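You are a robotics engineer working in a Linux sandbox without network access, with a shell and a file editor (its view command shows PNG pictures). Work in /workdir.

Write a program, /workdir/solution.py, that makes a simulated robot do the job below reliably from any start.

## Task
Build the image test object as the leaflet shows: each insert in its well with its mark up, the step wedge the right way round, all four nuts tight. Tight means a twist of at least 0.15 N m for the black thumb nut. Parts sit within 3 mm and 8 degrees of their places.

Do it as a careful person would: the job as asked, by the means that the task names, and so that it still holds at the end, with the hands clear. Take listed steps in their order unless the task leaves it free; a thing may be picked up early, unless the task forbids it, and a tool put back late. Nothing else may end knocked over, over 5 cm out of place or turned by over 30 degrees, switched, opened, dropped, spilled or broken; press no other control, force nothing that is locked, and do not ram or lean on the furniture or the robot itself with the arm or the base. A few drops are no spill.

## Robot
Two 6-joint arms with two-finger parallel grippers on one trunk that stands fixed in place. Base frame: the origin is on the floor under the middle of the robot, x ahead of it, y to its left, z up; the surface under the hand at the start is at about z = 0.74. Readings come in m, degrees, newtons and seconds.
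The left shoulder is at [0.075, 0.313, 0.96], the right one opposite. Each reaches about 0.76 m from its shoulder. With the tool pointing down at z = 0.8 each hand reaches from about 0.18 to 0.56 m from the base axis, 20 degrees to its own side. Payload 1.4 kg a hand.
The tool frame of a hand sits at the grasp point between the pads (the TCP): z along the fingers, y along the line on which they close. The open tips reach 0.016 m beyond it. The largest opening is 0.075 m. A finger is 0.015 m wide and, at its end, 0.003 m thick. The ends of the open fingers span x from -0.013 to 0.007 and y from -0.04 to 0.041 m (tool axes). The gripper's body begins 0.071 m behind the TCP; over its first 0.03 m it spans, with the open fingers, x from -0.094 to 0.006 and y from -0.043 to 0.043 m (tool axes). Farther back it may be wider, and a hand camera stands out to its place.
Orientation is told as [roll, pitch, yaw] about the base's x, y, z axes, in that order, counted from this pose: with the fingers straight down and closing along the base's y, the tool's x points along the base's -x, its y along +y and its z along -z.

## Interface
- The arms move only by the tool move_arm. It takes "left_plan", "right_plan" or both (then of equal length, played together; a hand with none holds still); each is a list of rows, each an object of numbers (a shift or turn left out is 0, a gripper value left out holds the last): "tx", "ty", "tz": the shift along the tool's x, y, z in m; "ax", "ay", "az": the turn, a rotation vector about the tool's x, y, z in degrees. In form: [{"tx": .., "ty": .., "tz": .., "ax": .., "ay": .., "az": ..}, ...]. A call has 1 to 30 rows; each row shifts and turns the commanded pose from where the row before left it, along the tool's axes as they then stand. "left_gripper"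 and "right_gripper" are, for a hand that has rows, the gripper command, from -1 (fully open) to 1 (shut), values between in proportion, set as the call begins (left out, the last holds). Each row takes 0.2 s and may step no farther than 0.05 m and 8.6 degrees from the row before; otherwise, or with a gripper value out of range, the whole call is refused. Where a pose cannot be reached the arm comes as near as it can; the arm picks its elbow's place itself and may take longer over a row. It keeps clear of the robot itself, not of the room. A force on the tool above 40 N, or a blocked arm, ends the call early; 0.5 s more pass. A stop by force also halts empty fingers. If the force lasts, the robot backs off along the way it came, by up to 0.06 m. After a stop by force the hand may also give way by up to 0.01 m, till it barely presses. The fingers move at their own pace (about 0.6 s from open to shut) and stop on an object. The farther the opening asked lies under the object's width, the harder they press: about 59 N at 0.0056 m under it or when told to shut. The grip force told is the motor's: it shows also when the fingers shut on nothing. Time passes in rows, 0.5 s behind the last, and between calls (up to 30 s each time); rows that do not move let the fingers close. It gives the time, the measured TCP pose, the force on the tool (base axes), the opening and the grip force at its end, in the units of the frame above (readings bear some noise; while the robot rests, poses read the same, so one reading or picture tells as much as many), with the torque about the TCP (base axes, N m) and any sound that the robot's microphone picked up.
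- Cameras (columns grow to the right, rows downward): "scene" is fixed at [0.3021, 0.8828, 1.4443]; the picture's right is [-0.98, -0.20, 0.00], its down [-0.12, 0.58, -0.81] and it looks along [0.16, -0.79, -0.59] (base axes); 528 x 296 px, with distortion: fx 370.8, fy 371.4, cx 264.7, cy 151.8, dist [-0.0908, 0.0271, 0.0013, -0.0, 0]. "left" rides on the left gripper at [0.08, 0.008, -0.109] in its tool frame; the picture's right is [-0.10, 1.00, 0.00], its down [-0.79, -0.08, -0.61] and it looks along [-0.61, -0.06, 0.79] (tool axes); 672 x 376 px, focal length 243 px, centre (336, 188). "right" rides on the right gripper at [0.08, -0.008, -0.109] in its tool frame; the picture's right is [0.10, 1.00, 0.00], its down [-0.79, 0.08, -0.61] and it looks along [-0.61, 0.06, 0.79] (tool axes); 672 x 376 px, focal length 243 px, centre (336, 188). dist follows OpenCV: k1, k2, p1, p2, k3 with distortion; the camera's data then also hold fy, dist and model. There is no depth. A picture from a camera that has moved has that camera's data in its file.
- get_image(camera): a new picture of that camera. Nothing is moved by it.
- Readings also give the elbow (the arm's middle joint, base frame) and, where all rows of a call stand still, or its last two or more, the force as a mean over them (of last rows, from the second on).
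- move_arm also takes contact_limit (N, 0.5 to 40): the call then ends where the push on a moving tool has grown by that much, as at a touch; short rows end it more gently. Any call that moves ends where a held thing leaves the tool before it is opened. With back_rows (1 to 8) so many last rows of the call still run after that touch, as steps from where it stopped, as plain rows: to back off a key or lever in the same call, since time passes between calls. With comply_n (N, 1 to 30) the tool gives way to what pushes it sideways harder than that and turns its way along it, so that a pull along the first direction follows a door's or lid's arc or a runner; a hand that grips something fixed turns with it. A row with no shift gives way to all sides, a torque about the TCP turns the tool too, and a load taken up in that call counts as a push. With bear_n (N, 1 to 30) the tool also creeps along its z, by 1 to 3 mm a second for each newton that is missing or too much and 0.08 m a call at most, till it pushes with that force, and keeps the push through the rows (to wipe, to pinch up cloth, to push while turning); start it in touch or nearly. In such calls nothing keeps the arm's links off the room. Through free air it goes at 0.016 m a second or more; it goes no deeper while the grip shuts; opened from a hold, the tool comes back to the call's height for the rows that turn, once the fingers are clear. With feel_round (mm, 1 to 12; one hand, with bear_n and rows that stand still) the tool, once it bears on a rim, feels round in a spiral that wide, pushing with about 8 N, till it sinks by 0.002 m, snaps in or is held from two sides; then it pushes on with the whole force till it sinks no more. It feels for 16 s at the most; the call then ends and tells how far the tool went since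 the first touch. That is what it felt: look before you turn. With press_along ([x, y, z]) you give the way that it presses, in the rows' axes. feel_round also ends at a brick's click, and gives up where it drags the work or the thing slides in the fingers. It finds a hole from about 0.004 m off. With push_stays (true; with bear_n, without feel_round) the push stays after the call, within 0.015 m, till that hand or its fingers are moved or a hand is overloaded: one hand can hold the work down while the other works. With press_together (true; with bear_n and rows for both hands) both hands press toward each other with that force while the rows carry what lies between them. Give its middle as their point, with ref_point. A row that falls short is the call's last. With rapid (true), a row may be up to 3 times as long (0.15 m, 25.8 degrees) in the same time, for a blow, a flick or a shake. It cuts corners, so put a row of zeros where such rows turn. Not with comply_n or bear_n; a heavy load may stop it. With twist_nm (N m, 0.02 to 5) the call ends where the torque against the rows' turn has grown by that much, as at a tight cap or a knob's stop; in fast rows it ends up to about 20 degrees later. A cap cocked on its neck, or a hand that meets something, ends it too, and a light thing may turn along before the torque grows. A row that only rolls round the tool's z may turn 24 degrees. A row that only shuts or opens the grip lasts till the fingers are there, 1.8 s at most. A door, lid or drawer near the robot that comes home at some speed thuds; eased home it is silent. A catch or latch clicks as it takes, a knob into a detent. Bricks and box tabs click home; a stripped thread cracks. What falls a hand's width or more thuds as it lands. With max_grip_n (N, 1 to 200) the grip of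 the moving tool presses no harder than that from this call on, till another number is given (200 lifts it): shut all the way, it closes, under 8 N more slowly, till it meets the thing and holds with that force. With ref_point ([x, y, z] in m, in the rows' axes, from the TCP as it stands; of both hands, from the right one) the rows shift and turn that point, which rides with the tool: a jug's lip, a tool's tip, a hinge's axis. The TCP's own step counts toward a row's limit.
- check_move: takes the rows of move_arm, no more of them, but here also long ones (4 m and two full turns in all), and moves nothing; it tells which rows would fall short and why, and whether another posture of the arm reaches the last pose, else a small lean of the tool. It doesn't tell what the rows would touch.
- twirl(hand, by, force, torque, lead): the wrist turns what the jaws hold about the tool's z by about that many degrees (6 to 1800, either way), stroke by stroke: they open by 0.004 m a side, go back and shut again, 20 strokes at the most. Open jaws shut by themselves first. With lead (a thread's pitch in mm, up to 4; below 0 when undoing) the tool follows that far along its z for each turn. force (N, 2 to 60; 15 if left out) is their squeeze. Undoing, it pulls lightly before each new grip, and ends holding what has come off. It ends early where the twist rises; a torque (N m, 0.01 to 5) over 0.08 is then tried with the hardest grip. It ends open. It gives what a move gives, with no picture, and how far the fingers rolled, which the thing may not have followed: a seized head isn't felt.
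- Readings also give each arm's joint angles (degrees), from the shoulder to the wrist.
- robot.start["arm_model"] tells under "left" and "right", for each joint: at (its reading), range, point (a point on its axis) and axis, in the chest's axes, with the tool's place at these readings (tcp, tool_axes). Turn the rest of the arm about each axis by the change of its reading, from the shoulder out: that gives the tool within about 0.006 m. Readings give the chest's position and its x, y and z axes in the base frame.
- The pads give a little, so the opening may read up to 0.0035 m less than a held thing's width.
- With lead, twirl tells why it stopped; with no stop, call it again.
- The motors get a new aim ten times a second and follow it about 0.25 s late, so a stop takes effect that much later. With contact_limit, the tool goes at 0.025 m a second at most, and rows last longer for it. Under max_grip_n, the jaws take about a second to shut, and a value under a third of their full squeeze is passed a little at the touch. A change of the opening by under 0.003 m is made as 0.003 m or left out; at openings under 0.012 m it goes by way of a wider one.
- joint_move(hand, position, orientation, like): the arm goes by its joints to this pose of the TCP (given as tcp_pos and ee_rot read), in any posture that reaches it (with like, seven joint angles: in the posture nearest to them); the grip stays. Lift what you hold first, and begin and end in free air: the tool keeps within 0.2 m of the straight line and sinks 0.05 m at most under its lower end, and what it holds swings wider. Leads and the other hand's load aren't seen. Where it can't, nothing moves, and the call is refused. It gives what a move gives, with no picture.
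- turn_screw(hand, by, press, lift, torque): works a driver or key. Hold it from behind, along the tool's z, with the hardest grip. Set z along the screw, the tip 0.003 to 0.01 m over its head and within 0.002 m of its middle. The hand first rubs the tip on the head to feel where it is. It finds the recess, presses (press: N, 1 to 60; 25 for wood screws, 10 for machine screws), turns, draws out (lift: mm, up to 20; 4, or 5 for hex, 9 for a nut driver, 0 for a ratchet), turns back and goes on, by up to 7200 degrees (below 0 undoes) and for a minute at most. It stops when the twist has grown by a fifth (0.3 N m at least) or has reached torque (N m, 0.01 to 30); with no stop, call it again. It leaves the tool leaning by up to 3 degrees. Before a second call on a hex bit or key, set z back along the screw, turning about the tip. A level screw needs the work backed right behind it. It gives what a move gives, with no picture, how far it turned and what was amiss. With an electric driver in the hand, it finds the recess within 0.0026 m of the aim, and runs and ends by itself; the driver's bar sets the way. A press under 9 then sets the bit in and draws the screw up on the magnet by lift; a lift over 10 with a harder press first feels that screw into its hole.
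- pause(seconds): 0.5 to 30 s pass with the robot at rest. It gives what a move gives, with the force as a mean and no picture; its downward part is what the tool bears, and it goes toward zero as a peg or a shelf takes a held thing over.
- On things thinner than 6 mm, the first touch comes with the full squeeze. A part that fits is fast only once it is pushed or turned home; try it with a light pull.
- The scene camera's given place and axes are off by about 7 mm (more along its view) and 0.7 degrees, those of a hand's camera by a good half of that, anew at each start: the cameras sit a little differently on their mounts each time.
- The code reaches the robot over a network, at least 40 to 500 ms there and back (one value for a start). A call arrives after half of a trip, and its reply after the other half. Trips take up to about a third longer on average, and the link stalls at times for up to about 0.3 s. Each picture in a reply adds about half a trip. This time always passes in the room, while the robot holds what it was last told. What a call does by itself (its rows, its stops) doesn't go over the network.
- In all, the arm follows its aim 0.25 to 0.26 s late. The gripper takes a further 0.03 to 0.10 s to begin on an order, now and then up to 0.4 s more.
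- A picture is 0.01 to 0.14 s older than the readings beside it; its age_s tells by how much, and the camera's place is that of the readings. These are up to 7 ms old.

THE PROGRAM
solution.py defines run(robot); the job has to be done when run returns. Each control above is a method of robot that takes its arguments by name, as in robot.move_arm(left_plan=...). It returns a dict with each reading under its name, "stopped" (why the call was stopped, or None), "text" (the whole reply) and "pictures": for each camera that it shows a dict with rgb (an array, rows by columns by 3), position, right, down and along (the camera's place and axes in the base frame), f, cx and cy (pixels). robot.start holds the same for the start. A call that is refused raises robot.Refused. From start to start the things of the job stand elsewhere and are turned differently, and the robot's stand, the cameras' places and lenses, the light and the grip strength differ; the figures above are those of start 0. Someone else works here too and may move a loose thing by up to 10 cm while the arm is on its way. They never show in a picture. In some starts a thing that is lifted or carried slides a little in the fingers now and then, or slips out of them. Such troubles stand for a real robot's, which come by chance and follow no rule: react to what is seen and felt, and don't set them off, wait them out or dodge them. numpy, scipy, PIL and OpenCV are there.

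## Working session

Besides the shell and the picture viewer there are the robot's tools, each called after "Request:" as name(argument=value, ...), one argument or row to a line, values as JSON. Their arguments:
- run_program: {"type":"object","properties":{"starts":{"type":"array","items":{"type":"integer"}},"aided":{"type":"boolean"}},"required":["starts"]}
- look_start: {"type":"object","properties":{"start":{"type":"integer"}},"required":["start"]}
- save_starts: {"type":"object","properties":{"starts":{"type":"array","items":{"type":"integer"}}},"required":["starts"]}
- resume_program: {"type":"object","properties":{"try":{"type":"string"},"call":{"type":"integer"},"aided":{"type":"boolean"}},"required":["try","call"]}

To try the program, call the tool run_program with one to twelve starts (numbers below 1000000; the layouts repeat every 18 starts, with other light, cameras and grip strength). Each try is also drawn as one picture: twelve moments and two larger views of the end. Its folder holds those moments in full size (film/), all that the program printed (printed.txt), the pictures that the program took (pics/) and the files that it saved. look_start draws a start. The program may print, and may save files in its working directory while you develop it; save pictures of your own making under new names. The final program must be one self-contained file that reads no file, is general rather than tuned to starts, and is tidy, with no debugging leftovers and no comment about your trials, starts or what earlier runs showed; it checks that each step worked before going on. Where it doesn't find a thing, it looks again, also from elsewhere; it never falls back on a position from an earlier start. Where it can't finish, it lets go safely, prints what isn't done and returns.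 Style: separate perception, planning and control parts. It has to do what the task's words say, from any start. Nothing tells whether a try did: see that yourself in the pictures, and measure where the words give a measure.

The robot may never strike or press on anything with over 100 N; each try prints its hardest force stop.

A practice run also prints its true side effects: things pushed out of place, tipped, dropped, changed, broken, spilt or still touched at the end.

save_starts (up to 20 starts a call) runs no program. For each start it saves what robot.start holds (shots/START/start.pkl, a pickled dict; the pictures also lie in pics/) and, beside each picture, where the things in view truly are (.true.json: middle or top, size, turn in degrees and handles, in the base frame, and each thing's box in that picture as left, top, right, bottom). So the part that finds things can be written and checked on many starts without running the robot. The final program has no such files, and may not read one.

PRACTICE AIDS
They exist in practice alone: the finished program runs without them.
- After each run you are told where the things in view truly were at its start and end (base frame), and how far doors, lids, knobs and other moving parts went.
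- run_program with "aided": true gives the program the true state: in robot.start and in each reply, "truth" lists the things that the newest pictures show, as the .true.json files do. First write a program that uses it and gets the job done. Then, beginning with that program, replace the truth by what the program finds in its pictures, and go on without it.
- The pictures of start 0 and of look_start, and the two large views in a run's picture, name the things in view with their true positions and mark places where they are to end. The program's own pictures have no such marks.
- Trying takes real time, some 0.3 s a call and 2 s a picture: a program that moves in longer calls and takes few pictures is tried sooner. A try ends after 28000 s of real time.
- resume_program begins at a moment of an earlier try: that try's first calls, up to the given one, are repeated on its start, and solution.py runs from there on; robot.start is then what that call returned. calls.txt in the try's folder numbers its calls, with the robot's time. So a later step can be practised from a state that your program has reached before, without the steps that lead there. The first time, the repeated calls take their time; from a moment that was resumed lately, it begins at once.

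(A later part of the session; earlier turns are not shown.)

```bash
cd /workdir && cat src/a_geom.py src/b_edges.py src/c_plate.py
```

```text
import copy
import functools
import itertools
import math

import cv2
import numpy as np
from scipy.linalg import block_diag
from scipy.optimize import least_squares

# ----------------------------------------------------------------------------
# Geometry and kinematics (metres, degrees, 4x4 poses)
# ----------------------------------------------------------------------------

UP = np.array([0.0, 0.0, 1.0])
TOOL_DOWN = np.diag([-1.0, 1.0, -1.0])
JOINTS = [0, 1, 3, 4, 5, 6]


def turn(vector):
    """Rotation matrix of a rotation vector in degrees."""
    return cv2.Rodrigues(np.radians(np.asarray(vector, float)))[0]


def turn_of(matrix):
    """Rotation vector, in degrees, of a rotation matrix."""
    skew = 0.5 * np.array([matrix[2, 1] - matrix[1, 2], matrix[0, 2] - matrix[2, 0],
                           matrix[1, 0] - matrix[0, 1]])
    sine, cosine = np.linalg.norm(skew), 0.5 * (np.trace(matrix) - 1)
    if cosine < -0.9:
        return np.degrees(cv2.Rodrigues(np.ascontiguousarray(matrix))[0].ravel())
    return np.degrees(skew * (math.atan2(sine, cosine) / sine if sine > 1e-9 else 1.0))


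def pose(position=(0, 0, 0), rotation=None):
    out = np.eye(4)
    out[:3, 3] = position
    if rotation is not None:
        out[:3, :3] = rotation
    return out


def flat_pose(x, y, z, yaw):
    return pose((x, y, z), turn((0, 0, yaw)))


def tool_pose(position, yaw=0.0, tilt=0.0):
    """Fingers down, camera looking along yaw, finger tips swung forward by tilt."""
    return pose(position, turn((0, 0, yaw)) @ turn((0, -tilt, 0)) @ TOOL_DOWN)


def levelled(frame, height):
    return flat_pose(*frame[:2, 3], height, yaw_of(frame))


def spun(frame, angle):
    """The frame turned about its own z."""
    return frame @ flat_pose(0, 0, 0, angle)


def inverse(frame):
    return pose(-frame[:3, :3].T @ frame[:3, 3], frame[:3, :3].T)


def apply(frame, points):
    return np.asarray(points, float) @ frame[:3, :3].T + frame[:3, 3]


def shifted(frame, shift):
    return pose(frame[:3, 3] + shift, frame[:3, :3])


def nudged(frame, step):
    """The frame shifted by step[:3] and turned about its own origin by step[3:]."""
    return pose(frame[:3, 3] + step[:3], turn(step[3:6]) @ frame[:3, :3])


def difference(goal, frame):
    """The step that nudges frame onto goal."""
    return np.r_[goal[:3, 3] - frame[:3, 3], turn_of(goal[:3, :3] @ frame[:3, :3].T)]


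def yaw_of(frame):
    return math.degrees(math.atan2(frame[1, 0], frame[0, 0]))


def lean_of(frame):
    return math.degrees(math.acos(np.clip(frame[2, 2], -1, 1)))


def apart(one, other):
    """The distance between two frames, seen from above."""
    return np.linalg.norm(one[:2, 3] - other[:2, 3])


def bearing(vector):
    return math.degrees(math.atan2(vector[1], vector[0]))


def heading(yaw):
    return np.array([math.cos(math.radians(yaw)), math.sin(math.radians(yaw)), 0.0])


def wrap(angle, period=360.0):
    return (angle + period / 2) % period - period / 2


def unit(vector):
    return vector / np.maximum(np.linalg.norm(vector, axis=-1, keepdims=True), 1e-12)


def orthonormal(matrix):
    left, _, right = np.linalg.svd(matrix)
    return left @ right


def box(*axes):
    return np.array(list(itertools.product(*axes)))


def filled(corners, spacing=0.007):
    """Points all through a solid whose eight corners are in the order that box gives."""
    points = corners.reshape(2, 2, 2, 3)
    for axis in range(3):
        first, last = np.moveaxis(points, axis, 0)
        count = math.ceil(np.linalg.norm(last - first, axis=-1).max() / spacing) + 1
        points = np.linspace(first, last, count, axis=axis)
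    return points.reshape(-1, 3)


class Chain:
    """The arm as its motors read it."""

    def __init__(self, start, hand):
        model = start["arm_model"][hand]
        chest = pose(start["chest position"], orthonormal(np.array(start["chest axes"]).T))
        self.zero = np.array(model["at"])[JOINTS]
        self.limits = np.array(model["range"])[JOINTS]
        self.points = apply(chest, np.array(model["point"])[JOINTS])
        self.axes = unit(np.array(model["axis"])[JOINTS]) @ chest[:3, :3].T
        self.tool = chest @ pose(model["tcp"], orthonormal(np.array(model["tool_axes"]).T))
        self.twists = np.zeros((6, 4, 4))
        for twist, axis, point in zip(self.twists, self.axes, self.points):
            twist[:3, :3] = np.cross(np.eye(3), axis)
            twist[:3, 3] = np.cross(point, axis)
        self.twists2 = self.twists @ self.twists

    def links(self, joints):
        angles = np.radians(joints - self.zero)[:, None, None]
        frames = np.eye(4) + np.sin(angles) * self.twists + (1 - np.cos(angles)) * self.twists2
        for i in range(1, 6):
            frames[i] = frames[i - 1] @ frames[i]
        return frames

    def forward(self, joints):
        return self.links(joints)[5] @ self.tool

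    def jacobian(self, joints):
        """Tool pose and its shift (m) and turn (degrees) for a degree of each joint."""
        frames = self.links(joints)
        tool = frames[5] @ self.tool
        axes = np.einsum("ijk,ik->ij", frames[:, :3, :3], self.axes)
        points = np.einsum("ijk,ik->ij", frames[:, :3, :3], self.points) + frames[:, :3, 3]
        levers = np.radians(tool[:3, 3] - points)
        shifts = axes[:, [1, 2, 0]] * levers[:, [2, 0, 1]] - axes[:, [2, 0, 1]] * levers[:, [1, 2, 0]]
        return tool, np.vstack([shifts.T, axes.T])

    def solve(self, goal, seed):
        """Joint angles for a tool pose, near the seed; None where there are none."""
        weights = np.array([200.0, 200, 200, 1, 1, 1])
        joints = np.array(seed, float)
        for _ in range(16):
            tool, jacobian = self.jacobian(joints)
            error = difference(goal, tool) * weights
            if np.abs(error).max() < 1e-3:
                return joints
            jacobian = jacobian * weights[:, None]
            step = np.linalg.solve(jacobian.T @ jacobian + 1e-4 * np.eye(6), jacobian.T @ error)
            joints += step * min(1.0, 20 / np.abs(step).max())
            joints[2] = max(joints[2], 15.0)
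        return None
from a_geom import *
# ----------------------------------------------------------------------------
# Perception: pictures, and fitting known shapes to their edges
# ----------------------------------------------------------------------------

GAMMA = 2.6
FAINT = 0.04
EDGE_BIAS = 0.15
WHITE, BLACK, ANY = np.full(3, 1 / 3), np.full(3, -1 / 3), np.zeros(3)


class View:
    """A picture in linear light, with the pose of its camera."""

    def __init__(self, picture, camera, gains=(1, 1, 1)):
        linear = (picture["rgb"].astype(np.float32) / 255) ** GAMMA * np.float32(gains)
        self.image = cv2.GaussianBlur(linear, (0, 0), 0.7)
        self.camera = camera
        self.focal = picture["f"]
        self.centre = np.array([picture["cx"], picture["cy"]]) - 0.5
        self.hidden = np.zeros(linear.shape[:2], np.uint8)

    @property
    def eye(self):
        return self.camera[:3, 3]

    def project(self, points):
        local = (points - self.eye) @ self.camera[:3, :3]
        return local[..., :2] / np.maximum(local[..., 2:], 1e-3) * self.focal + self.centre

    def rays(self, pixels):
        flat = (np.asarray(pixels, float) - self.centre) / self.focal
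        return np.concatenate([flat, np.ones(flat.shape[:-1] + (1,))], -1) @ self.camera[:3, :3].T

    def on_level(self, pixels, height):
        rays = self.rays(pixels)
        return self.eye + rays * ((height - self.eye[2]) / np.minimum(rays[..., 2:], -1e-3))

    def without(self, solids, margin):
        """The same view with convex solids, each given by its corners, counted as hiding it."""
        mask = np.zeros_like(self.hidden)
        for corners in solids:
            corners = corners[(corners - self.eye) @ self.camera[:3, 2] > 0.02]
            if len(corners) > 2:
                hull = cv2.convexHull(np.round(self.project(corners)).astype(np.int32))
                cv2.fillConvexPoly(mask, hull, 1)
        view = copy.copy(self)
        view.hidden = self.hidden | cv2.dilate(mask, np.ones((2 * margin + 1,) * 2, np.uint8))
        return view

    def from_above(self, grid):
        """Colours at a grid of points; not a number where they are out of sight."""
        pixels = self.project(grid)
        colours = sample(self.image, pixels)
        colours[sample(self.hidden, pixels, 1) > 0] = np.nan
        return colours


def level_grid(centre, half, cell, height):
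    steps = np.arange(-round(half / cell), round(half / cell) + 1) * cell
    x, y = np.meshgrid(steps + centre[0], steps + centre[1])
    return np.dstack([x, y, np.full_like(x, height)])


def sample(image, pixels, outside=np.nan):
    grid = pixels.reshape(-1, pixels.shape[-2], 2).astype(np.float32)
    values = cv2.remap(image, grid, None, cv2.INTER_LINEAR, borderMode=cv2.BORDER_CONSTANT,
                       borderValue=(outside,) * 4)
    return values.reshape(pixels.shape[:-1] + image.shape[2:])


def edges(points, along, outward, colour):
    """Rows of edge points: place, direction, outward side, and the colour that drops outward.

    A colour of zeros stands for a change of any kind.
    """
    return np.hstack(np.broadcast_arrays(np.atleast_2d(points), along, outward, colour))


def spokes(count):
    angles = (np.arange(count) + 0.5) * 2 * math.pi / count
    return np.c_[np.cos(angles), np.sin(angles), np.zeros(count)]


def circle_edges(centre, radius, colour, count=32):
    out = spokes(count)
    return edges(np.array(centre) + radius * out, np.cross(UP, out), out, colour)


def line_edges(start, end, outward, colour, spacing=0.003):
    start, end = np.array(start, float), np.array(end, float)
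    count = max(1, round(np.linalg.norm(end - start) / spacing))
    steps = (np.arange(count)[:, None] + 0.5) / count
    return edges(start + steps * (end - start), unit(end - start), outward, colour)


def rectangle_edges(centre, half_x, half_y, colour, spacing=0.004):
    rows = []
    for sign in (1, -1):
        for out, along in (((sign * half_x, 0, 0), (0, half_y - 0.002, 0)),
                           ((0, sign * half_y, 0), (half_x - 0.002, 0, 0))):
            middle = np.add(centre, out)
            rows.append(line_edges(middle - along, middle + along, unit(np.array(out)), colour,
                                   spacing))
    return np.vstack(rows)


def cylinder_edges(eye, radius, bottom, top, fillet, colour, count=40):
    """The outline of an upright cylinder with rounded rims, as seen from eye."""
    out, rows = spokes(count), []
    facing = out @ eye > radius
    for height, side in ((bottom + fillet, -1), (top - fillet, 1)):
        rim = circle_edges(height * UP, radius - fillet, colour, count)
        rise = eye[2] - height
        rim[:, :3] += fillet * unit(out * rise - np.outer(out @ eye - radius, UP)) * np.sign(rise)
        rows.append(rim[facing == (side * rise < 0)])
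    distance = math.hypot(*eye[:2])
    for sign in (1, -1) if distance > 1.2 * radius else ():
        out = heading(bearing(eye) + sign * math.degrees(math.acos(radius / distance)))
        rows.append(line_edges(radius * out + bottom * UP, radius * out + top * UP, out, colour, 0.002))
    return np.vstack(rows)


class EdgeMatch:
    """Where the edges of a shape at a given pose are found in one view."""

    def __init__(self, view, shape, frame, reach):
        rows = shape(apply(inverse(frame), view.eye))
        points = apply(frame, rows[:, :3])
        pixels = view.project(points)
        keep = sample(view.hidden, pixels[None], 1)[0] == 0
        keep &= (points - view.eye) @ view.camera[:3, 2] > 0.03
        self.view, self.share = view, keep.mean()
        rows, points, pixels = rows[keep], points[keep], pixels[keep]
        self.local, self.normals, self.found = rows[:, :3], pixels, pixels
        self.strength = np.zeros(len(rows))
        if not len(rows):
            return
        along = view.project(points + 1e-4 * rows[:, 3:6] @ frame[:3, :3].T) - pixels
        out = view.project(points + 1e-4 * rows[:, 6:9] @ frame[:3, :3].T) - pixels
        normals = unit(along[:, ::-1] * (1, -1))
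        normals *= np.where((normals * out).sum(1) < 0, -1, 1)[:, None]
        offsets = np.arange(-reach - 1, reach + 1.01, 0.5)
        profiles = sample(view.image, pixels[:, None] + offsets[:, None] * normals[:, None])
        drops = np.nan_to_num(profiles[:, :-2] - profiles[:, 2:])
        colours = rows[:, 9:12]
        drops = np.where(colours.any(1)[:, None], np.einsum("nsc,nc->ns", drops, colours),
                         np.linalg.norm(drops, axis=2) / math.sqrt(3))
        offsets = offsets[1:-1]
        best = 1 + np.argmax((drops * np.exp(-0.5 * (offsets / reach) ** 2))[:, 1:-1], 1)
        index = np.arange(len(rows))
        before, peak, after = (drops[index, best + k] for k in (-1, 0, 1))
        bend = np.minimum(before - 2 * peak + after, -1e-9)
        shift = offsets[best] + np.clip(0.25 * (before - after) / bend, -0.5, 0.5)
        level = np.nan_to_num(profiles[index, best + 1].mean(1), nan=1.0)
        valid = (peak >= before) & (peak >= after) & np.isfinite(profiles).all((1, 2))
        self.strength = np.where(valid, peak / (level + 0.01), 0)
        self.normals, self.found = normals, pixels + shift[:, None] * normals

    def misses(self, frame):
        """Distances in pixels from the found edges, and their slopes for a nudge of the frame."""
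        view = self.view
        points = apply(frame, self.local)
        local = (points - view.eye) @ view.camera[:3, :3]
        flat = local[:, :2] / local[:, 2:]
        misses = ((flat * view.focal + view.centre - self.found) * self.normals).sum(1)
        slope = np.c_[self.normals, -(self.normals * flat).sum(1)] * view.focal / local[:, 2:]
        slope = slope @ view.camera[:3, :3].T
        return misses, np.c_[slope, np.radians(np.cross(points - frame[:3, 3], slope))]


class Fit:
    """The pose of a shape that best explains its edges in some views.

    spread holds the standard deviations of the guess (three shifts, three turns), in the axes
    of `axes`. support counts the edge points that agree with the result, and quality is their
    share of all that should show. All edges may seem shifted outward alike, by about EDGE_BIAS px.
    """

    def __init__(self, views, shape, guess, spread, reaches=(6, 4, 2.5, 2), start=None, axes=np.eye(3)):
        basis = np.kron(np.eye(2), axes)
        prior = block_diag(basis @ np.diag(1 / np.square(spread)) @ basis.T, EDGE_BIAS ** -2)
        self.pose = guess if start is None else start
        for reach in reaches:
            matches = [EdgeMatch(view, shape, self.pose, reach) for view in views]
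            trust = np.clip(np.concatenate([m.strength for m in matches]) / FAINT - 0.5, 0, 1)
            for scale in (0.5 * reach, 0.3 * reach, 0.2 * reach, 0.2 * reach):
                misses, slopes = map(np.concatenate, zip(*(m.misses(self.pose) for m in matches)))
                slopes = np.c_[slopes, np.ones(len(slopes))]
                weights = trust / (1 + (misses / scale) ** 2) / (0.3 + 0.1 * reach) ** 2
                information = slopes.T @ (slopes * weights[:, None]) + prior
                pull = prior[:, :6] @ difference(guess, self.pose) - slopes.T @ (weights * misses)
                self.pose = nudged(self.pose, np.linalg.solve(information, pull))
        self.matches, self.misses = matches, misses
        self.agree = trust * (np.abs(misses) < 0.8)
        self.support = self.agree.sum()
        self.quality = self.support / max(len(misses), 1)
        self.deviation = np.sqrt(np.diag(np.linalg.inv(information)))[:6]
from b_edges import *
# ----------------------------------------------------------------------------
# Perception: the pink plate (+x toward its slot, +y away from its chest wall side)
# ----------------------------------------------------------------------------

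TABLE = 0.74
PLATE_TOP = 0.76
PLATE_HALF = np.array([0.1, 0.0675])
WELL_RADIUS, WELL_DEPTH = 0.0115, 0.01
WELLS = {(column, row): (-0.016 + 0.038 * column, 0.038 * row) for column in (-1, 0, 1) for row in (-1, 0, 1)}
SLOT, SLOT_HALF = (0.05925, 0.0), (0.00875, 0.03675)
STUDS = [(-0.086, -0.054), (0.086, 0.054), (-0.086, 0.054), (0.086, -0.054)]
STUD_RADIUS, STUD_HEIGHT = 0.003, 0.031
TABLE_COLOUR = np.array([0.72, 1.3, 0.98])
WORK_CENTRE = np.array([0.45, 0.0, PLATE_TOP])
PINK = (1, -0.3, 0)


def colour_gains(view):
    """White balance that gives the bare table its usual colour."""
    colours = view.from_above(level_grid(WORK_CENTRE - (0.1, 0, 0), 0.2, 0.005, TABLE))
    colours = colours[np.isfinite(colours).all(2)] + 1e-3
    shares = colours / colours.mean(1, keepdims=True)
    greenness = shares[:, 1] - shares[:, 0]
    return np.float32(TABLE_COLOUR / np.median(shares[greenness >= np.percentile(greenness, 60)], 0))


def plate_shape(seats):
    """Edges of the plate's face and of the tops of the parts in these seats."""
    face = np.vstack([circle_edges((*well, 0), WELL_RADIUS, PINK, 24) for well in WELLS.values()]
                     + [rectangle_edges((*SLOT, 0), *SLOT_HALF, PINK)])
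    face[:, 6:9] *= -1
    face = np.vstack([face, rectangle_edges((0, 0, 0), *PLATE_HALF, PINK)])
    posts = np.array([(x, y, STUD_RADIUS, STUD_HEIGHT) for x, y in STUDS]
                     + [post for seat in seats for post in seat.kind.posts(seat.frame)])
    tops = [seat.kind.top + np.r_[seat.frame[:3, 3], np.zeros(9)] for seat in seats]

    def shape(eye):
        sight = eye - face[:, :3]
        slope = (sight[:, :2] / sight[:, 2:])[:, None]
        offset = posts[:, :2] - face[:, None, :2]
        height = np.clip((offset * slope).sum(2) / (np.square(slope).sum(2) + 1e-9), 0, posts[:, 3])
        gaps = np.linalg.norm(offset - slope * height[..., None], axis=2) - posts[:, 2]
        return np.vstack([face[gaps.min(1) > 0.0015]] + tops)
    return shape


def plate_template(cell, yaw, scale):
    x, y, _ = np.moveaxis(level_grid((0, 0), 0.135, cell, 0) @ turn((0, 0, yaw)) / scale, 2, 0)
    beyond = np.maximum(np.abs(x) - PLATE_HALF[0], np.abs(y) - PLATE_HALF[1])
    template = np.select([beyond < 0, beyond < 0.014], [1.0, -1.0])
    for well in WELLS.values():
        template[np.hypot(x - well[0], y - well[1]) < WELL_RADIUS] = -2
    template[(np.abs(x - SLOT[0]) < SLOT_HALF[0]) & (np.abs(y) < SLOT_HALF[1])] = -2
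    return np.float32(template / scale)


def plate_guesses(view, centre, distance, yaws):
    """The likeliest poses of the plate within some distance of centre, best first."""
    cell = 0.003
    grid = level_grid(centre, distance + 0.135, cell, PLATE_TOP)
    red, green, blue = np.moveaxis(view.from_above(grid), 2, 0)
    pink = np.nan_to_num(np.tanh(((red - green) / (red + green + 0.01) - 0.07) / 0.06))
    pink[blue < 0.2 * red] = -1
    found = []
    for yaw in yaws:
        for scale in (0.9, 1.0, 1.1):
            template = plate_template(cell, yaw, scale)
            _, score, _, (column, row) = cv2.minMaxLoc(cv2.matchTemplate(pink, template, cv2.TM_CCORR))
            middle = grid[row + len(template) // 2, column + len(template) // 2]
            found.append((score, flat_pose(*(view.eye + (middle - view.eye) / scale), yaw)))
    guesses = [guess for _, guess in sorted(found, key=lambda entry: -entry[0])[:4]]
    return guesses + [spun(guesses[0], 180)]


def fit_plate(view, seats, guesses, spread):
    """The best fit of the plate from some guesses; None if it does not show."""
    shape = plate_shape(seats)
    best = max((Fit([view], shape, guess, spread, (9, 7, 5, 4, 3, 2.5, 2, 2)) for guess in guesses),
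               key=lambda fit: fit.support)
    return best if best.support > 90 and best.quality > 0.6 else None
```

```bash
cd /workdir && cat src/d_parts.py src/e_bench.py
```

```text
from c_plate import *
# ----------------------------------------------------------------------------
# Perception: the kinds of loose part
# ----------------------------------------------------------------------------

TRAY_FLOOR = 0.744
CELL = 0.0015
GREY_HUE, TABLE_HUE, PLATE_HUE = (0.32, 0.355, 0.325), TABLE_COLOUR / 3, (0.45, 0.285, 0.265)


def likeness(colours, hue, tolerance):
    """How like a hue some colours are, whatever their brightness; 0 where out of sight."""
    shares = (colours + 5e-4) / (colours + 5e-4).sum(-1, keepdims=True)
    return np.nan_to_num(np.exp(-(np.linalg.norm(shares - np.float32(hue), axis=-1) / tolerance) ** 4))


def prominence(light):
    """The logarithm of each cell's brightness over that of its surroundings."""
    levels = 40 * np.log(np.nan_to_num(light, nan=0.15) / 0.002 + 1)
    return (levels - cv2.medianBlur(np.uint8(np.minimum(levels, 255)), 41)) / 40


def whiteness(colours):
    return likeness(colours, GREY_HUE, 0.09) * np.clip(prominence(colours.min(2)) / 0.8, 0, 1)


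def blackness(colours):
    return likeness(colours, GREY_HUE, 0.14) * np.clip(-prominence(colours.max(2)) / 0.8, 0, 1)


def peaks(score, least, most=14):
    """Cells whose score is the highest of their neighbourhood, best first."""
    rows, columns = np.nonzero((score == cv2.dilate(score, np.ones((15, 15), np.uint8))) & (score > least))
    return sorted(zip(rows, columns), key=lambda cell: -score[cell])[:most]


def ring_edges(centre, outer, inner, count):
    hole = circle_edges(centre, inner, BLACK, round(count * inner / outer) + 4)
    return np.vstack([circle_edges(centre, outer, WHITE, count), hole])


def floor_height(view, point):
    """The height of what a thing near this point stands on, by the colour around it."""
    around = view.from_above((point * (1, 1, 0) + TRAY_FLOOR * UP + 0.024 * spokes(24))[None])
    votes = [likeness(around, hue, 0.06).sum() for hue in (GREY_HUE, TABLE_HUE, PLATE_HUE)]
    return (TRAY_FLOOR, TABLE, PLATE_TOP)[np.argmax(votes)]


class Kind:
    """What all kinds share. A part's frame is at half its height, with z up as it stands.

    symmetry is the turn after which it looks the same (0: any), width what the fingers span,
    grip how far over its foot they end, and top holds the edges that show once it is seated.
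    """

    symmetry, weight, hue = 0, 0.0, GREY_HUE
    top = np.zeros((0, 12))

    def __init__(self, name, width, height, grip):
        self.name, self.width, self.height, self.grip = name, width, height, grip

    @property
    def span(self):
        """How far the part reaches from its middle."""
        return np.linalg.norm(self.corners[:, :2], axis=1).max()

    def grounded(self, view, frame):
        """The frame lowered or raised till the part rests on what is under it."""
        return shifted(frame, UP * (floor_height(view, frame[:3, 3]) - apply(frame, self.corners)[:, 2].min()))

    def takes(self, yaws):
        """Whether a hand at these yaws to the part can take it."""
        return np.ones(len(yaws), bool)

    def posts(self, frame):
        """Upright cylinders (x, y, radius, top) that hide what the part hides."""
        return []

    def with_mark(self, view, frame):
        """The frame turned to where the part's mark points."""
        return frame

    def turned_like(self, frame, other):
        """The frame, turned as near to the other as the part's symmetry allows."""
        angle = yaw_of(inverse(frame) @ other)
        return spun(frame, angle - (wrap(angle, self.symmetry) if self.symmetry else 0))

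    def rivals(self, frame):
        """Poses that one view alone may confuse with this one."""
        return []


class Round(Kind):
    """A cylinder, perhaps with a bore and on a thin neck. contrast is how it differs from the ground."""

    fillet = 0.0006

    def __init__(self, name, radius, height, grip, hue, contrast, bore=0.0, neck=0.0):
        super().__init__(name, 2 * radius, height, grip)
        self.radius, self.hue, self.contrast, self.bore, self.neck = radius, hue, np.array(contrast), bore, neck
        self.white = self.contrast.sum() > 0
        self.corners = np.vstack([radius * spokes(12) + end * UP * height / 2 for end in (-1, 1)])
        self.bulk = self.corners

    def shape(self, eye):
        half = self.height / 2
        rows = [cylinder_edges(eye, self.radius, self.neck - half, half, self.fillet,
                               ANY if self.white else self.contrast)]
        if abs(eye[2]) - half > 0.25 * np.linalg.norm(eye):
            face = (0, 0, math.copysign(half, eye[2]))
            if eye[2] > 0 and len(self.top):
                rows = [rows[0][rows[0][:, 2] < half - self.fillet], self.top]
            if self.white:
                rows.append(circle_edges(face, self.radius, ANY, 24)[spokes(24) @ eye > self.radius])
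            if self.bore:
                rows.append(circle_edges(face, self.bore, BLACK, 12))
        return np.vstack(rows)

    def patches(self, eye):
        """Points of the surface that face the eye, and their hues."""
        around, sight = spokes(24), unit(eye)
        side = [self.radius * out + UP * (self.neck / 2 + (self.height - self.neck) * share)
                for out in around[around @ sight > 0.35] for share in (-0.25, 0, 0.25)]
        end = [0.6 * self.radius * out + UP * math.copysign(self.height / 2, eye[2])
               for out in around if abs(sight[2]) > 0.35]
        end_hue = GREY_HUE if len(self.top) and eye[2] > 0 else self.hue
        return np.array(side + end), np.array([self.hue] * len(side) + [end_hue] * len(end))

    def blocks(self, frame):
        """The room that the part takes, as rows of x, y, yaw, half sizes, rounding and top."""
        axis, top = frame[:3, 2], apply(frame, self.corners)[:, 2].max()
        return [(*frame[:2, 3], bearing(axis), self.height / 2 * math.hypot(*axis[:2]), 0, self.radius, top)]

    def posts(self, frame):
        return [(*frame[:2, 3], self.radius, frame[2, 3] + self.height / 2)]

    def guesses(self, view, centre, distance):
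        """For each spot that looks like this kind: poses that stand, and poses that have fallen."""
        grid = level_grid(centre, distance, CELL, TRAY_FLOOR + self.height * (0.4 if len(self.top) else 0.8))
        colours = view.from_above(grid)
        evidence = (whiteness(colours) if self.white else blackness(colours) if self.hue == GREY_HUE
                    else likeness(colours, self.hue, 0.19))
        for cell in peaks(cv2.GaussianBlur(evidence, (0, 0), 0.7 * self.radius / CELL), 0.13):
            pixel = view.project(grid[cell])
            floor = floor_height(view, view.on_level(pixel, TRAY_FLOOR + 0.008))
            spot = view.on_level(pixel, floor + grid[0, 0, 2] - TRAY_FLOOR) * (1, 1, 0)
            away = 0.005 * unit((spot - view.eye) * (1, 1, 0))
            standing = [pose(spot + k * away + UP * (floor + self.height / 2)) for k in (0, 1, -1)]
            middle = view.on_level(pixel, floor + self.radius)
            fallen = [pose(middle, turn((0, 0, yaw)) @ turn((0, 90, 0))) for yaw in range(0, 360, 30)]
            yield standing, fallen + [frame @ pose(rotation=turn((180, 0, 0))) for frame in standing]


class Insert(Round):
    """An insert. The dark mark on its white label repeats so many times a turn, first at mark_yaw."""

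    fillet = 0.0012

    def __init__(self, name, hue, contrast, repeats=0, mark_yaw=0):
        super().__init__(name, 0.011, 0.028, 0.014, hue, contrast)
        self.repeats, self.mark_yaw, self.symmetry = repeats, mark_yaw, repeats and 360 // repeats
        self.top = circle_edges((0, 0, self.height / 2), 0.0085, -self.contrast, 24)

    def with_mark(self, view, frame):
        if not self.repeats:
            return frame
        label = level_grid((0, 0), 0.0075, 0.0003, self.height / 2)
        light = sample(view.image, view.project(apply(frame, label)), 0).sum(2) + 1e-6
        ink = 1 - light / cv2.morphologyEx(light, cv2.MORPH_CLOSE, cv2.getStructuringElement(cv2.MORPH_ELLIPSE, (15, 15)))
        spots = label @ (1, 1j, 0)
        wave = ink * np.exp(1j * self.repeats * np.angle(spots) - ((np.abs(spots) - 0.0045) / 0.0018) ** 2)
        return spun(frame, np.degrees(np.angle(wave.sum())) / self.repeats - self.mark_yaw)


class Wedge(Kind):
    """The step wedge, with its high end toward its +y."""

    symmetry, weight = 360, 0.6
    treads = [(0.0144 * (step - 2), 0.002 + 0.003 * step) for step in range(5)]
    corners = box((-0.008, 0.008), (-0.036, 0.036), (-0.014, 0.014)) - np.outer([0, 1, 0, 0] * 2, 0.012 * UP)
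    bulk = filled(corners)

    def takes(self, yaws):
        return yaws % 180 == 90

    def rivals(self, frame):
        return [spun(frame, flip) @ pose((0, 0.0144 * steps, 0)) for flip in (0, 180) for steps in range(-2, 3)]

    def shape(self, eye):
        def across(y, z, side, colour):
            return line_edges((-0.006, y, z), (0.006, y, z), (0, side, 0), colour, 0.002)

        rows = [line_edges((side * 0.008, y - 0.006, z), (side * 0.008, y + 0.006, z), (side, 0, 0), ANY, 0.002)
                for y, z in self.treads for side in (1, -1)]
        rows += [across(-0.036, 0.002, -1, ANY), across(0.036, 0.014, 1, ANY)]
        for y, z in self.treads[1:]:
            if y - 0.0072 - eye[1] > 0.2 * np.linalg.norm(eye):
                rows += [across(y - 0.0072, z, -1, WHITE), across(y - 0.0072, z - 0.003, 1, WHITE)]
        return np.vstack(rows)

    def patches(self, eye):
        points = np.array([(x, y, z) for y, z in self.treads for x in (-0.004, 0.004)])
        return points, np.array([self.hue] * len(points))

    def blocks(self, frame):
        return [(*frame[:2, 3], bearing(frame[:3, 1]), 0.036, 0.008 + 0.006 * abs(frame[2, 0]), 0,
                 apply(frame, self.corners)[:, 2].max())]

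    def posts(self, frame):
        return [(x, y, 0.01, z) for x, y, z in apply(frame, [(0, y, z) for y, z in self.treads])]

    def guesses(self, view, centre, distance):
        grid = level_grid(centre, distance + 0.05, CELL, TRAY_FLOOR + 0.022)
        evidence = whiteness(view.from_above(grid)) ** 0.5
        yaws, scores = range(0, 180, 10), []
        for yaw in yaws:
            x, y, _ = np.moveaxis(np.abs(level_grid((0, 0), 0.048, CELL, 0) @ turn((0, 0, yaw))), 2, 0)
            bar = (x < 0.008) & (y < 0.036)
            rim = (x < 0.016) & (y < 0.046) & ~bar
            scores.append(cv2.filter2D(evidence, -1, np.float32(bar / bar.sum() - rim / rim.sum())))
        for cell in peaks(np.max(scores, 0), 0.2, 4):
            floor = floor_height(view, grid[cell])
            middle = view.on_level(view.project(grid[cell]), floor + 0.022) - 0.008 * UP
            yaw = yaws[np.argmax([score[cell] for score in scores])]
            yield [flat_pose(*middle, yaw + spin) for spin in (0, 8, -8, 180, 188, 172)], []


class Cover(Kind):
    """The clear cover, which shows only by the white rims of its holes and of its collar."""

    symmetry, weight, sheet = 180, 1.9, 0.006
    holes = np.array([(x, y, -0.0035) for x, y in STUDS])
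    corners = box(*np.outer(PLATE_HALF, (-1, 1)), (-0.0095, -0.0035))
    bulk = filled(corners, 0.008)
    top = np.vstack([ring_edges(hole, 0.0083, 0.0037, 16) for hole in holes]
                    + [ring_edges((0, 0, 0.0095), 0.018, 0.013, 20)])

    def takes(self, yaws):
        """Only so do the rims of two holes show while it is held."""
        return np.abs(wrap(yaws - 90, 180)) < 45

    def shape(self, eye):
        return self.top

    def patches(self, eye):
        points = np.vstack([hole + 0.006 * spokes(6) for hole in self.holes])
        return points, np.array([self.hue] * len(points))

    def blocks(self, frame):
        x, y, z = frame[:3, 3]
        return [(x, y, yaw_of(frame), *PLATE_HALF, 0, z - 0.0035), (x, y, 0, 0, 0, 0.018, z + 0.0095)]

    def posts(self, frame):
        return [(*frame[:2, 3], 0.018, frame[2, 3] + self.height / 2)]

    def guesses(self, view, centre, distance):
        grid = level_grid(centre, distance + 0.12, CELL, TRAY_FLOOR + self.sheet)
        evidence = whiteness(view.from_above(grid))
        score = cv2.GaussianBlur(evidence, (0, 0), 0.006 / CELL) - cv2.GaussianBlur(evidence, (0, 0), 0.012 / CELL)
        spots = np.array([grid[cell] for cell in peaks(score, 0.08, 24)]).reshape(-1, 3)
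        found = []
        for first, second in itertools.permutations(spots, 2):
            for one, other in itertools.combinations(self.holes[:3], 2):
                if abs(np.linalg.norm(second - first) / np.linalg.norm(other - one) - 1) < 0.05:
                    frame = flat_pose(0, 0, 0, bearing(second - first) - bearing(other - one))
                    frame = shifted(frame, (first + second) / 2 - apply(frame, (one + other) / 2))
                    collar = view.on_level(view.project(apply(frame, 0.0095 * UP)), grid[0, 0, 2])
                    marks = np.vstack([apply(frame, self.holes), collar + 0.0155 * spokes(6)])
                    cells = (marks - grid[0, 0])[None, :, :2] / CELL
                    holes, rim = sample(score, cells[:, :4], 0), sample(evidence, cells[:, 4:], 0)
                    found.append((np.minimum(holes, 0.15).sum() + 0.3 * rim.mean(), frame))
        yield [frame for _, frame in sorted(found, key=lambda entry: -entry[0])[:6]], []


BLUE = Insert("blue insert", (0.04, 0.21, 0.75), (-0.6, -0.4, 0), repeats=2, mark_yaw=45)
YELLOW = Insert("yellow insert", (0.6, 0.39, 0.01), (0, 0, -1), repeats=5)
GREEN = Insert("green insert", (0.05, 0.78, 0.17), (-0.5, 0, -0.5))
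SPACER = Round("spacer", 0.008, 0.018, 0.006, GREY_HUE, WHITE, bore=0.0034)
NUT = Round("nut", 0.012, 0.014, 0.004, GREY_HUE, BLACK, bore=0.003, neck=0.0057)
PLUG = Round("red plug", 0.012, 0.022, 0.0135, (0.8, 0.11, 0.09), (0, -0.6, -0.4))
WEDGE = Wedge("step wedge", 0.016, 0.028, 0.013)
COVER = Cover("cover", 0.036, 0.019, 0.0085)
KINDS = [BLUE, YELLOW, GREEN, PLUG, COVER, WEDGE, NUT, SPACER]


class Sighting:
    """A kind of part fitted to a view from a guess, and how well its edges and colours agree.

    Only what lies above a height in the part's frame is taken to show.
    """

    def __init__(self, view, kind, guess, spread, above=-1.0, **options):
        def shape(eye):
            rows = kind.shape(eye)
            return rows[rows[:, 2] > above]

        fit = Fit([view], shape, guess, spread, **options)
        self.view, self.kind, self.quality = view, kind, fit.quality
        self.pose = kind.with_mark(view, fit.pose) if lean_of(fit.pose) < 20 else fit.pose
        self.share = fit.matches[0].share
        points, hues = kind.patches(apply(inverse(fit.pose), view.eye))
        colours = view.from_above(apply(fit.pose, points)[None])[0]
        seen = np.isfinite(colours).all(1) & (points[:, 2] > above)
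        tolerance = 0.1 if kind.hue == GREY_HUE else 0.22
        self.colour = likeness(colours[seen], hues[seen], tolerance).sum() / max(seen.sum(), 1)
        self.score = self.colour * (fit.support - 0.5 * (len(fit.misses) - fit.support))
        self.good = self.quality > 0.55 and self.colour > 0.7 and self.share > 0.45
        self.range = np.linalg.norm(fit.pose[:3, 3] - view.eye)


def best_sighting(view, kind, guesses, spread, **options):
    sightings = [Sighting(view, kind, guess, spread, **options) for guess in guesses]
    return max(sightings, key=lambda sighting: (sighting.good, sighting.score), default=None)


def detect(view, kind, centre, distance, fallen=False):
    """All good sightings of a kind within about that distance of centre."""
    found = []
    for likely, unlikely in kind.guesses(view, centre, distance):
        best = best_sighting(view, kind, likely, [0.006, 0.006, 0.002, 0.3, 0.3, 6])
        if fallen and unlikely and not (best.good and best.quality > 0.8):
            other = best_sighting(view, kind, unlikely, [0.006, 0.006, 0.002, 0.3, 0.3, 20])
            if other.good and (not best.good or other.score > best.score):
                best = other
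        if best and best.good:
            found.append(best)
    return found
from d_parts import *
# ----------------------------------------------------------------------------
# Perception: the leaflet's seats, and what is known of the bench
# ----------------------------------------------------------------------------

PLATFORM = (0.0, 0.0, 0, 0.165, 0.5, 0, 0.865)


class Seat:
    """A part's place on the plate. depth is how far the part goes down from where it first touches,
    and sunk how much of it is then hidden in a hollow."""

    def __init__(self, kind, place, foot, depth, hollow=False):
        self.kind, self.depth, self.sunk = kind, depth, depth + 0.001 if hollow else -0.001
        self.frame = pose((*place, foot + kind.height / 2))


def leaflet():
    """The seats in the order of the leaflet's steps."""
    wells = {BLUE: [(-1, 1), (0, 0), (1, -1)], YELLOW: [(0, 1), (1, 0), (-1, -1)], GREEN: [(1, 1), (-1, 0), (0, -1)]}
    deck = SPACER.height + COVER.sheet
    return ([Seat(kind, WELLS[well], -WELL_DEPTH, WELL_DEPTH, True) for kind in wells for well in wells[kind]]
            + [Seat(WEDGE, SLOT, -WELL_DEPTH, WELL_DEPTH, True)]
            + [Seat(SPACER, stud, 0, STUD_HEIGHT) for stud in STUDS]
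            + [Seat(COVER, (0, 0), SPACER.height, STUD_HEIGHT - SPACER.height)]
            + [Seat(NUT, stud, deck, STUD_HEIGHT - deck) for stud in STUDS]
            + [Seat(PLUG, (0, 0), deck, COVER.height - COVER.sheet, True)])


class Part:
    """A loose part as it is remembered."""

    def __init__(self, kind, frame):
        self.kind, self.pose, self.range, self.evidence, self.views = kind, frame, math.inf, 0.0, []

    def update(self, sighting):
        """Takes the pose of the nearest or newest sighting, after all views have judged its rivals."""
        self.evidence += sighting.colour * sighting.quality * (1.5 * sighting.quality - 0.5)
        if sighting.range < max(1.15 * self.range, 0.2):
            self.pose, self.range = self.kind.turned_like(sighting.pose, self.pose), sighting.range
            self.views.insert(0, sighting.view)
        else:
            self.views.append(sighting.view)
        trials = [[Sighting(view, self.kind, rival, [0.003] * 3 + [0.3, 0.3, 3]) for view in self.views[:8]]
                  for rival in self.kind.rivals(self.pose)]
        if trials:
            self.pose = max(trials, key=lambda trial: sum(entry.score for entry in trial))[0].pose

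    def doubt(self):
        """From now on it takes two good sightings for the part to count."""
        self.evidence, self.range, self.views = -0.6, math.inf, []


class Ground:
    """A map of the table: where it is bare, and where something other than a tray lies on it."""

    CELL, ORIGIN, SIZE = 0.004, np.array([0.16, -0.64]), (320, 150)

    def __init__(self):
        self.grid = np.dstack([np.indices(self.SIZE)[::-1].transpose(1, 2, 0) * self.CELL + self.ORIGIN,
                               np.full(self.SIZE, TABLE)])
        self.seen, self.bare, self.tray = np.zeros((3, *self.SIZE), bool)

    def add(self, view):
        colours = cv2.GaussianBlur(view.from_above(self.grid), (3, 3), 0.5)
        near = np.linalg.norm(self.grid - view.eye, axis=2) < 0.45
        self.seen |= near & np.isfinite(colours).all(2)
        self.bare |= near & (likeness(colours, TABLE_HUE, 0.045) > 0.5)
        self.tray |= near & (likeness(colours, GREY_HUE, 0.06) > 0.5)

    def clear(self, plate):
        """Takes the table under the plate, and just around it, as bare."""
        self.bare |= (np.abs(apply(inverse(plate), self.grid)[..., :2]) < PLATE_HALF + 0.012).all(2)

    def depth_in(self, area):
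        """How far each cell lies within an area, specks aside."""
        area = cv2.medianBlur(np.uint8(area), 3)
        return cv2.distanceTransform(area, cv2.DIST_L2, 5) * self.CELL

    def room(self, points):
        """The distance from each point to the end of the bare table; below 0 beyond it."""
        field = self.depth_in(self.bare) - self.depth_in(~self.bare)
        cells = np.clip(np.round((points[..., :2] - self.ORIGIN) / self.CELL).astype(int), 0,
                        np.array(self.SIZE[::-1]) - 1)
        return field[cells[..., 1], cells[..., 0]]

    def heaps(self):
        """Blocks for whatever lies about that is not of the job, taken to rise steeply from its edge."""
        inside = self.depth_in(self.seen & ~self.bare & ~self.tray)[::5, ::5]
        return [(x, y, 0, 0, 0, 0.014, TABLE + min(0.02 + 2 * depth, 0.11))
                for (x, y, _), depth in zip(self.grid[::5, ::5][inside > 0.015], inside[inside > 0.015])]


class Bench:
    """The plate, the seats that are filled, the loose parts and the ground."""

    PLATE_BOX = box(*np.outer(PLATE_HALF, (-1, 1)), (TABLE - PLATE_TOP, STUD_HEIGHT))

    def __init__(self):
        self.plate, self.seats, self.filled, self.parts, self.ground = None, leaflet(), [], [], Ground()

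    def blocks(self, but=None):
        """All that stands in the hand's way, but one part or seat, or the plate."""
        rows = [PLATFORM, (0, 0, 0, 1, 1, 0, TABLE)] + self.ground.heaps()
        for part in itertools.chain(*map(self.likeliest, KINDS)):
            rows += part.kind.blocks(part.pose) if part is not but else []
        if self.plate is not None and but is not self.plate:
            plate = levelled(self.plate, PLATE_TOP)
            rows.append((*plate[:2, 3], yaw_of(plate), *PLATE_HALF, 0, PLATE_TOP))
            rows += [(*apply(plate, (*stud, 0))[:2], 0, 0, 0, STUD_RADIUS, PLATE_TOP + STUD_HEIGHT) for stud in STUDS]
            for seat in self.filled:
                rows += seat.kind.blocks(plate @ seat.frame) if seat is not but else []
        return np.array(rows)

    def track_plate(self, view, distance=0.12):
        """Finds the plate in a view, near where it lay if it is still there; returns the fit or None."""
        fit, centre = None, WORK_CENTRE
        if self.plate is not None:
            centre = self.plate[:3, 3]
            fit = fit_plate(view, self.filled, [levelled(self.plate, PLATE_TOP)], [0.008] * 3 + [1.5] * 3)
        if fit is None or fit.quality < 0.75:
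            guesses = plate_guesses(view, centre, distance, range(0, 360, 6))
            fits = [fit, fit_plate(view, self.filled, guesses, [0.02] * 3 + [5] * 3)]
            fit = max(filter(None, fits), key=lambda fit: fit.support, default=None)
        if fit:
            self.plate = fit.pose
        return fit

    def observe(self, views, centre=None, distance=0.2, fallen=False):
        """Remembers the parts that show around centre, or around the middle of each view.

        Kinds that are plain to see come first and then count as hiding the views, so that their
        white or dark spots are not taken for other parts.
        """
        solids = [apply(self.plate, self.PLATE_BOX)]
        if fallen:
            solids = [apply(self.plate @ seat.frame, seat.kind.corners) for seat in self.filled
                      if seat.kind is not COVER]
        for kind in KINDS:
            views = [view.without(solids, 1) for view in views]
            for view in views if self.missing(kind) else []:
                middle = view.on_level(view.centre * (1, 0.6), TABLE) if centre is None else centre
                for sighting in detect(view, kind, middle, distance, fallen):
                    if sighting.range < 0.38 and 0.17 < sighting.pose[0, 3] < 0.7:
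                        self.remember(sighting)
            solids = [apply(part.pose, kind.corners) for part in self.likeliest(kind)]
            for part in self.parts:
                if part.kind is kind and part.evidence > 0.3 and part not in self.likeliest(kind):
                    part.doubt()

    def remember(self, sighting):
        kind = sighting.kind
        known = [part for part in self.parts
                 if part.kind is kind and apart(part.pose, sighting.pose) < kind.span + 0.008]
        if not known:
            known = [Part(kind, sighting.pose)]
            self.parts += known
        known[0].update(sighting)

    def confirm(self, view, part):
        """Looks for a part close to where it is remembered; tells whether it is there."""
        spread, guess = [0.006, 0.006, 0.001, 0.3, 0.3, 5], part.kind.grounded(view, part.pose)
        guesses = [shifted(guess, shift) for shift in np.vstack([np.zeros(3), 0.006 * spokes(6)])]
        best = best_sighting(view, part.kind, guesses, spread)
        if not best.good or best.quality < 0.75:
            guesses = [sighting.pose for sighting in detect(view, part.kind, part.pose[:3, 3], 0.05, True)
                       if apart(sighting.pose, part.pose) < 0.025]
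            best = best_sighting(view, part.kind, guesses + [best.pose], spread)
        if best.good:
            part.update(best)
        return best.good

    def height_in_seat(self, view, seat):
        """How far its part stands above a seat; None if no such part shows there."""
        frame, kind = self.plate @ seat.frame, seat.kind
        solids = [apply(self.plate @ other.frame, other.kind.corners) for other in self.filled
                  if other.frame[2, 3] > seat.frame[2, 3] - 0.008 and other.kind is not COVER
                  and apart(self.plate @ other.frame, view.camera) < apart(frame, view.camera) - 0.01]
        if kind is SPACER:
            solids.append(apply(frame, box((-0.003, 0.003), (-0.003, 0.003), (0.009, 0.022))))
        view = view.without(solids, 1)
        best = best_sighting(view, kind, [frame @ pose(rise * UP) for rise in np.arange(0, seat.depth, 0.004)],
                             [0.0005, 0.0005, 0.004, 0.5, 0.5, 1], above=seat.sunk - kind.height / 2)
        return (inverse(frame) @ best.pose)[2, 3] if best.quality > 0.55 and best.colour > 0.5 else None

    def open_seats(self):
        return [seat for seat in self.seats if seat not in self.filled]

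    def missing(self, kind):
        return sum(seat.kind is kind for seat in self.open_seats())

    def likeliest(self, kind):
        """The remembered parts of a kind, no more than there can be."""
        parts = [part for part in self.parts if part.kind is kind and part.evidence > 0.3]
        return sorted(parts, key=lambda part: -part.evidence)[:self.missing(kind)]
```

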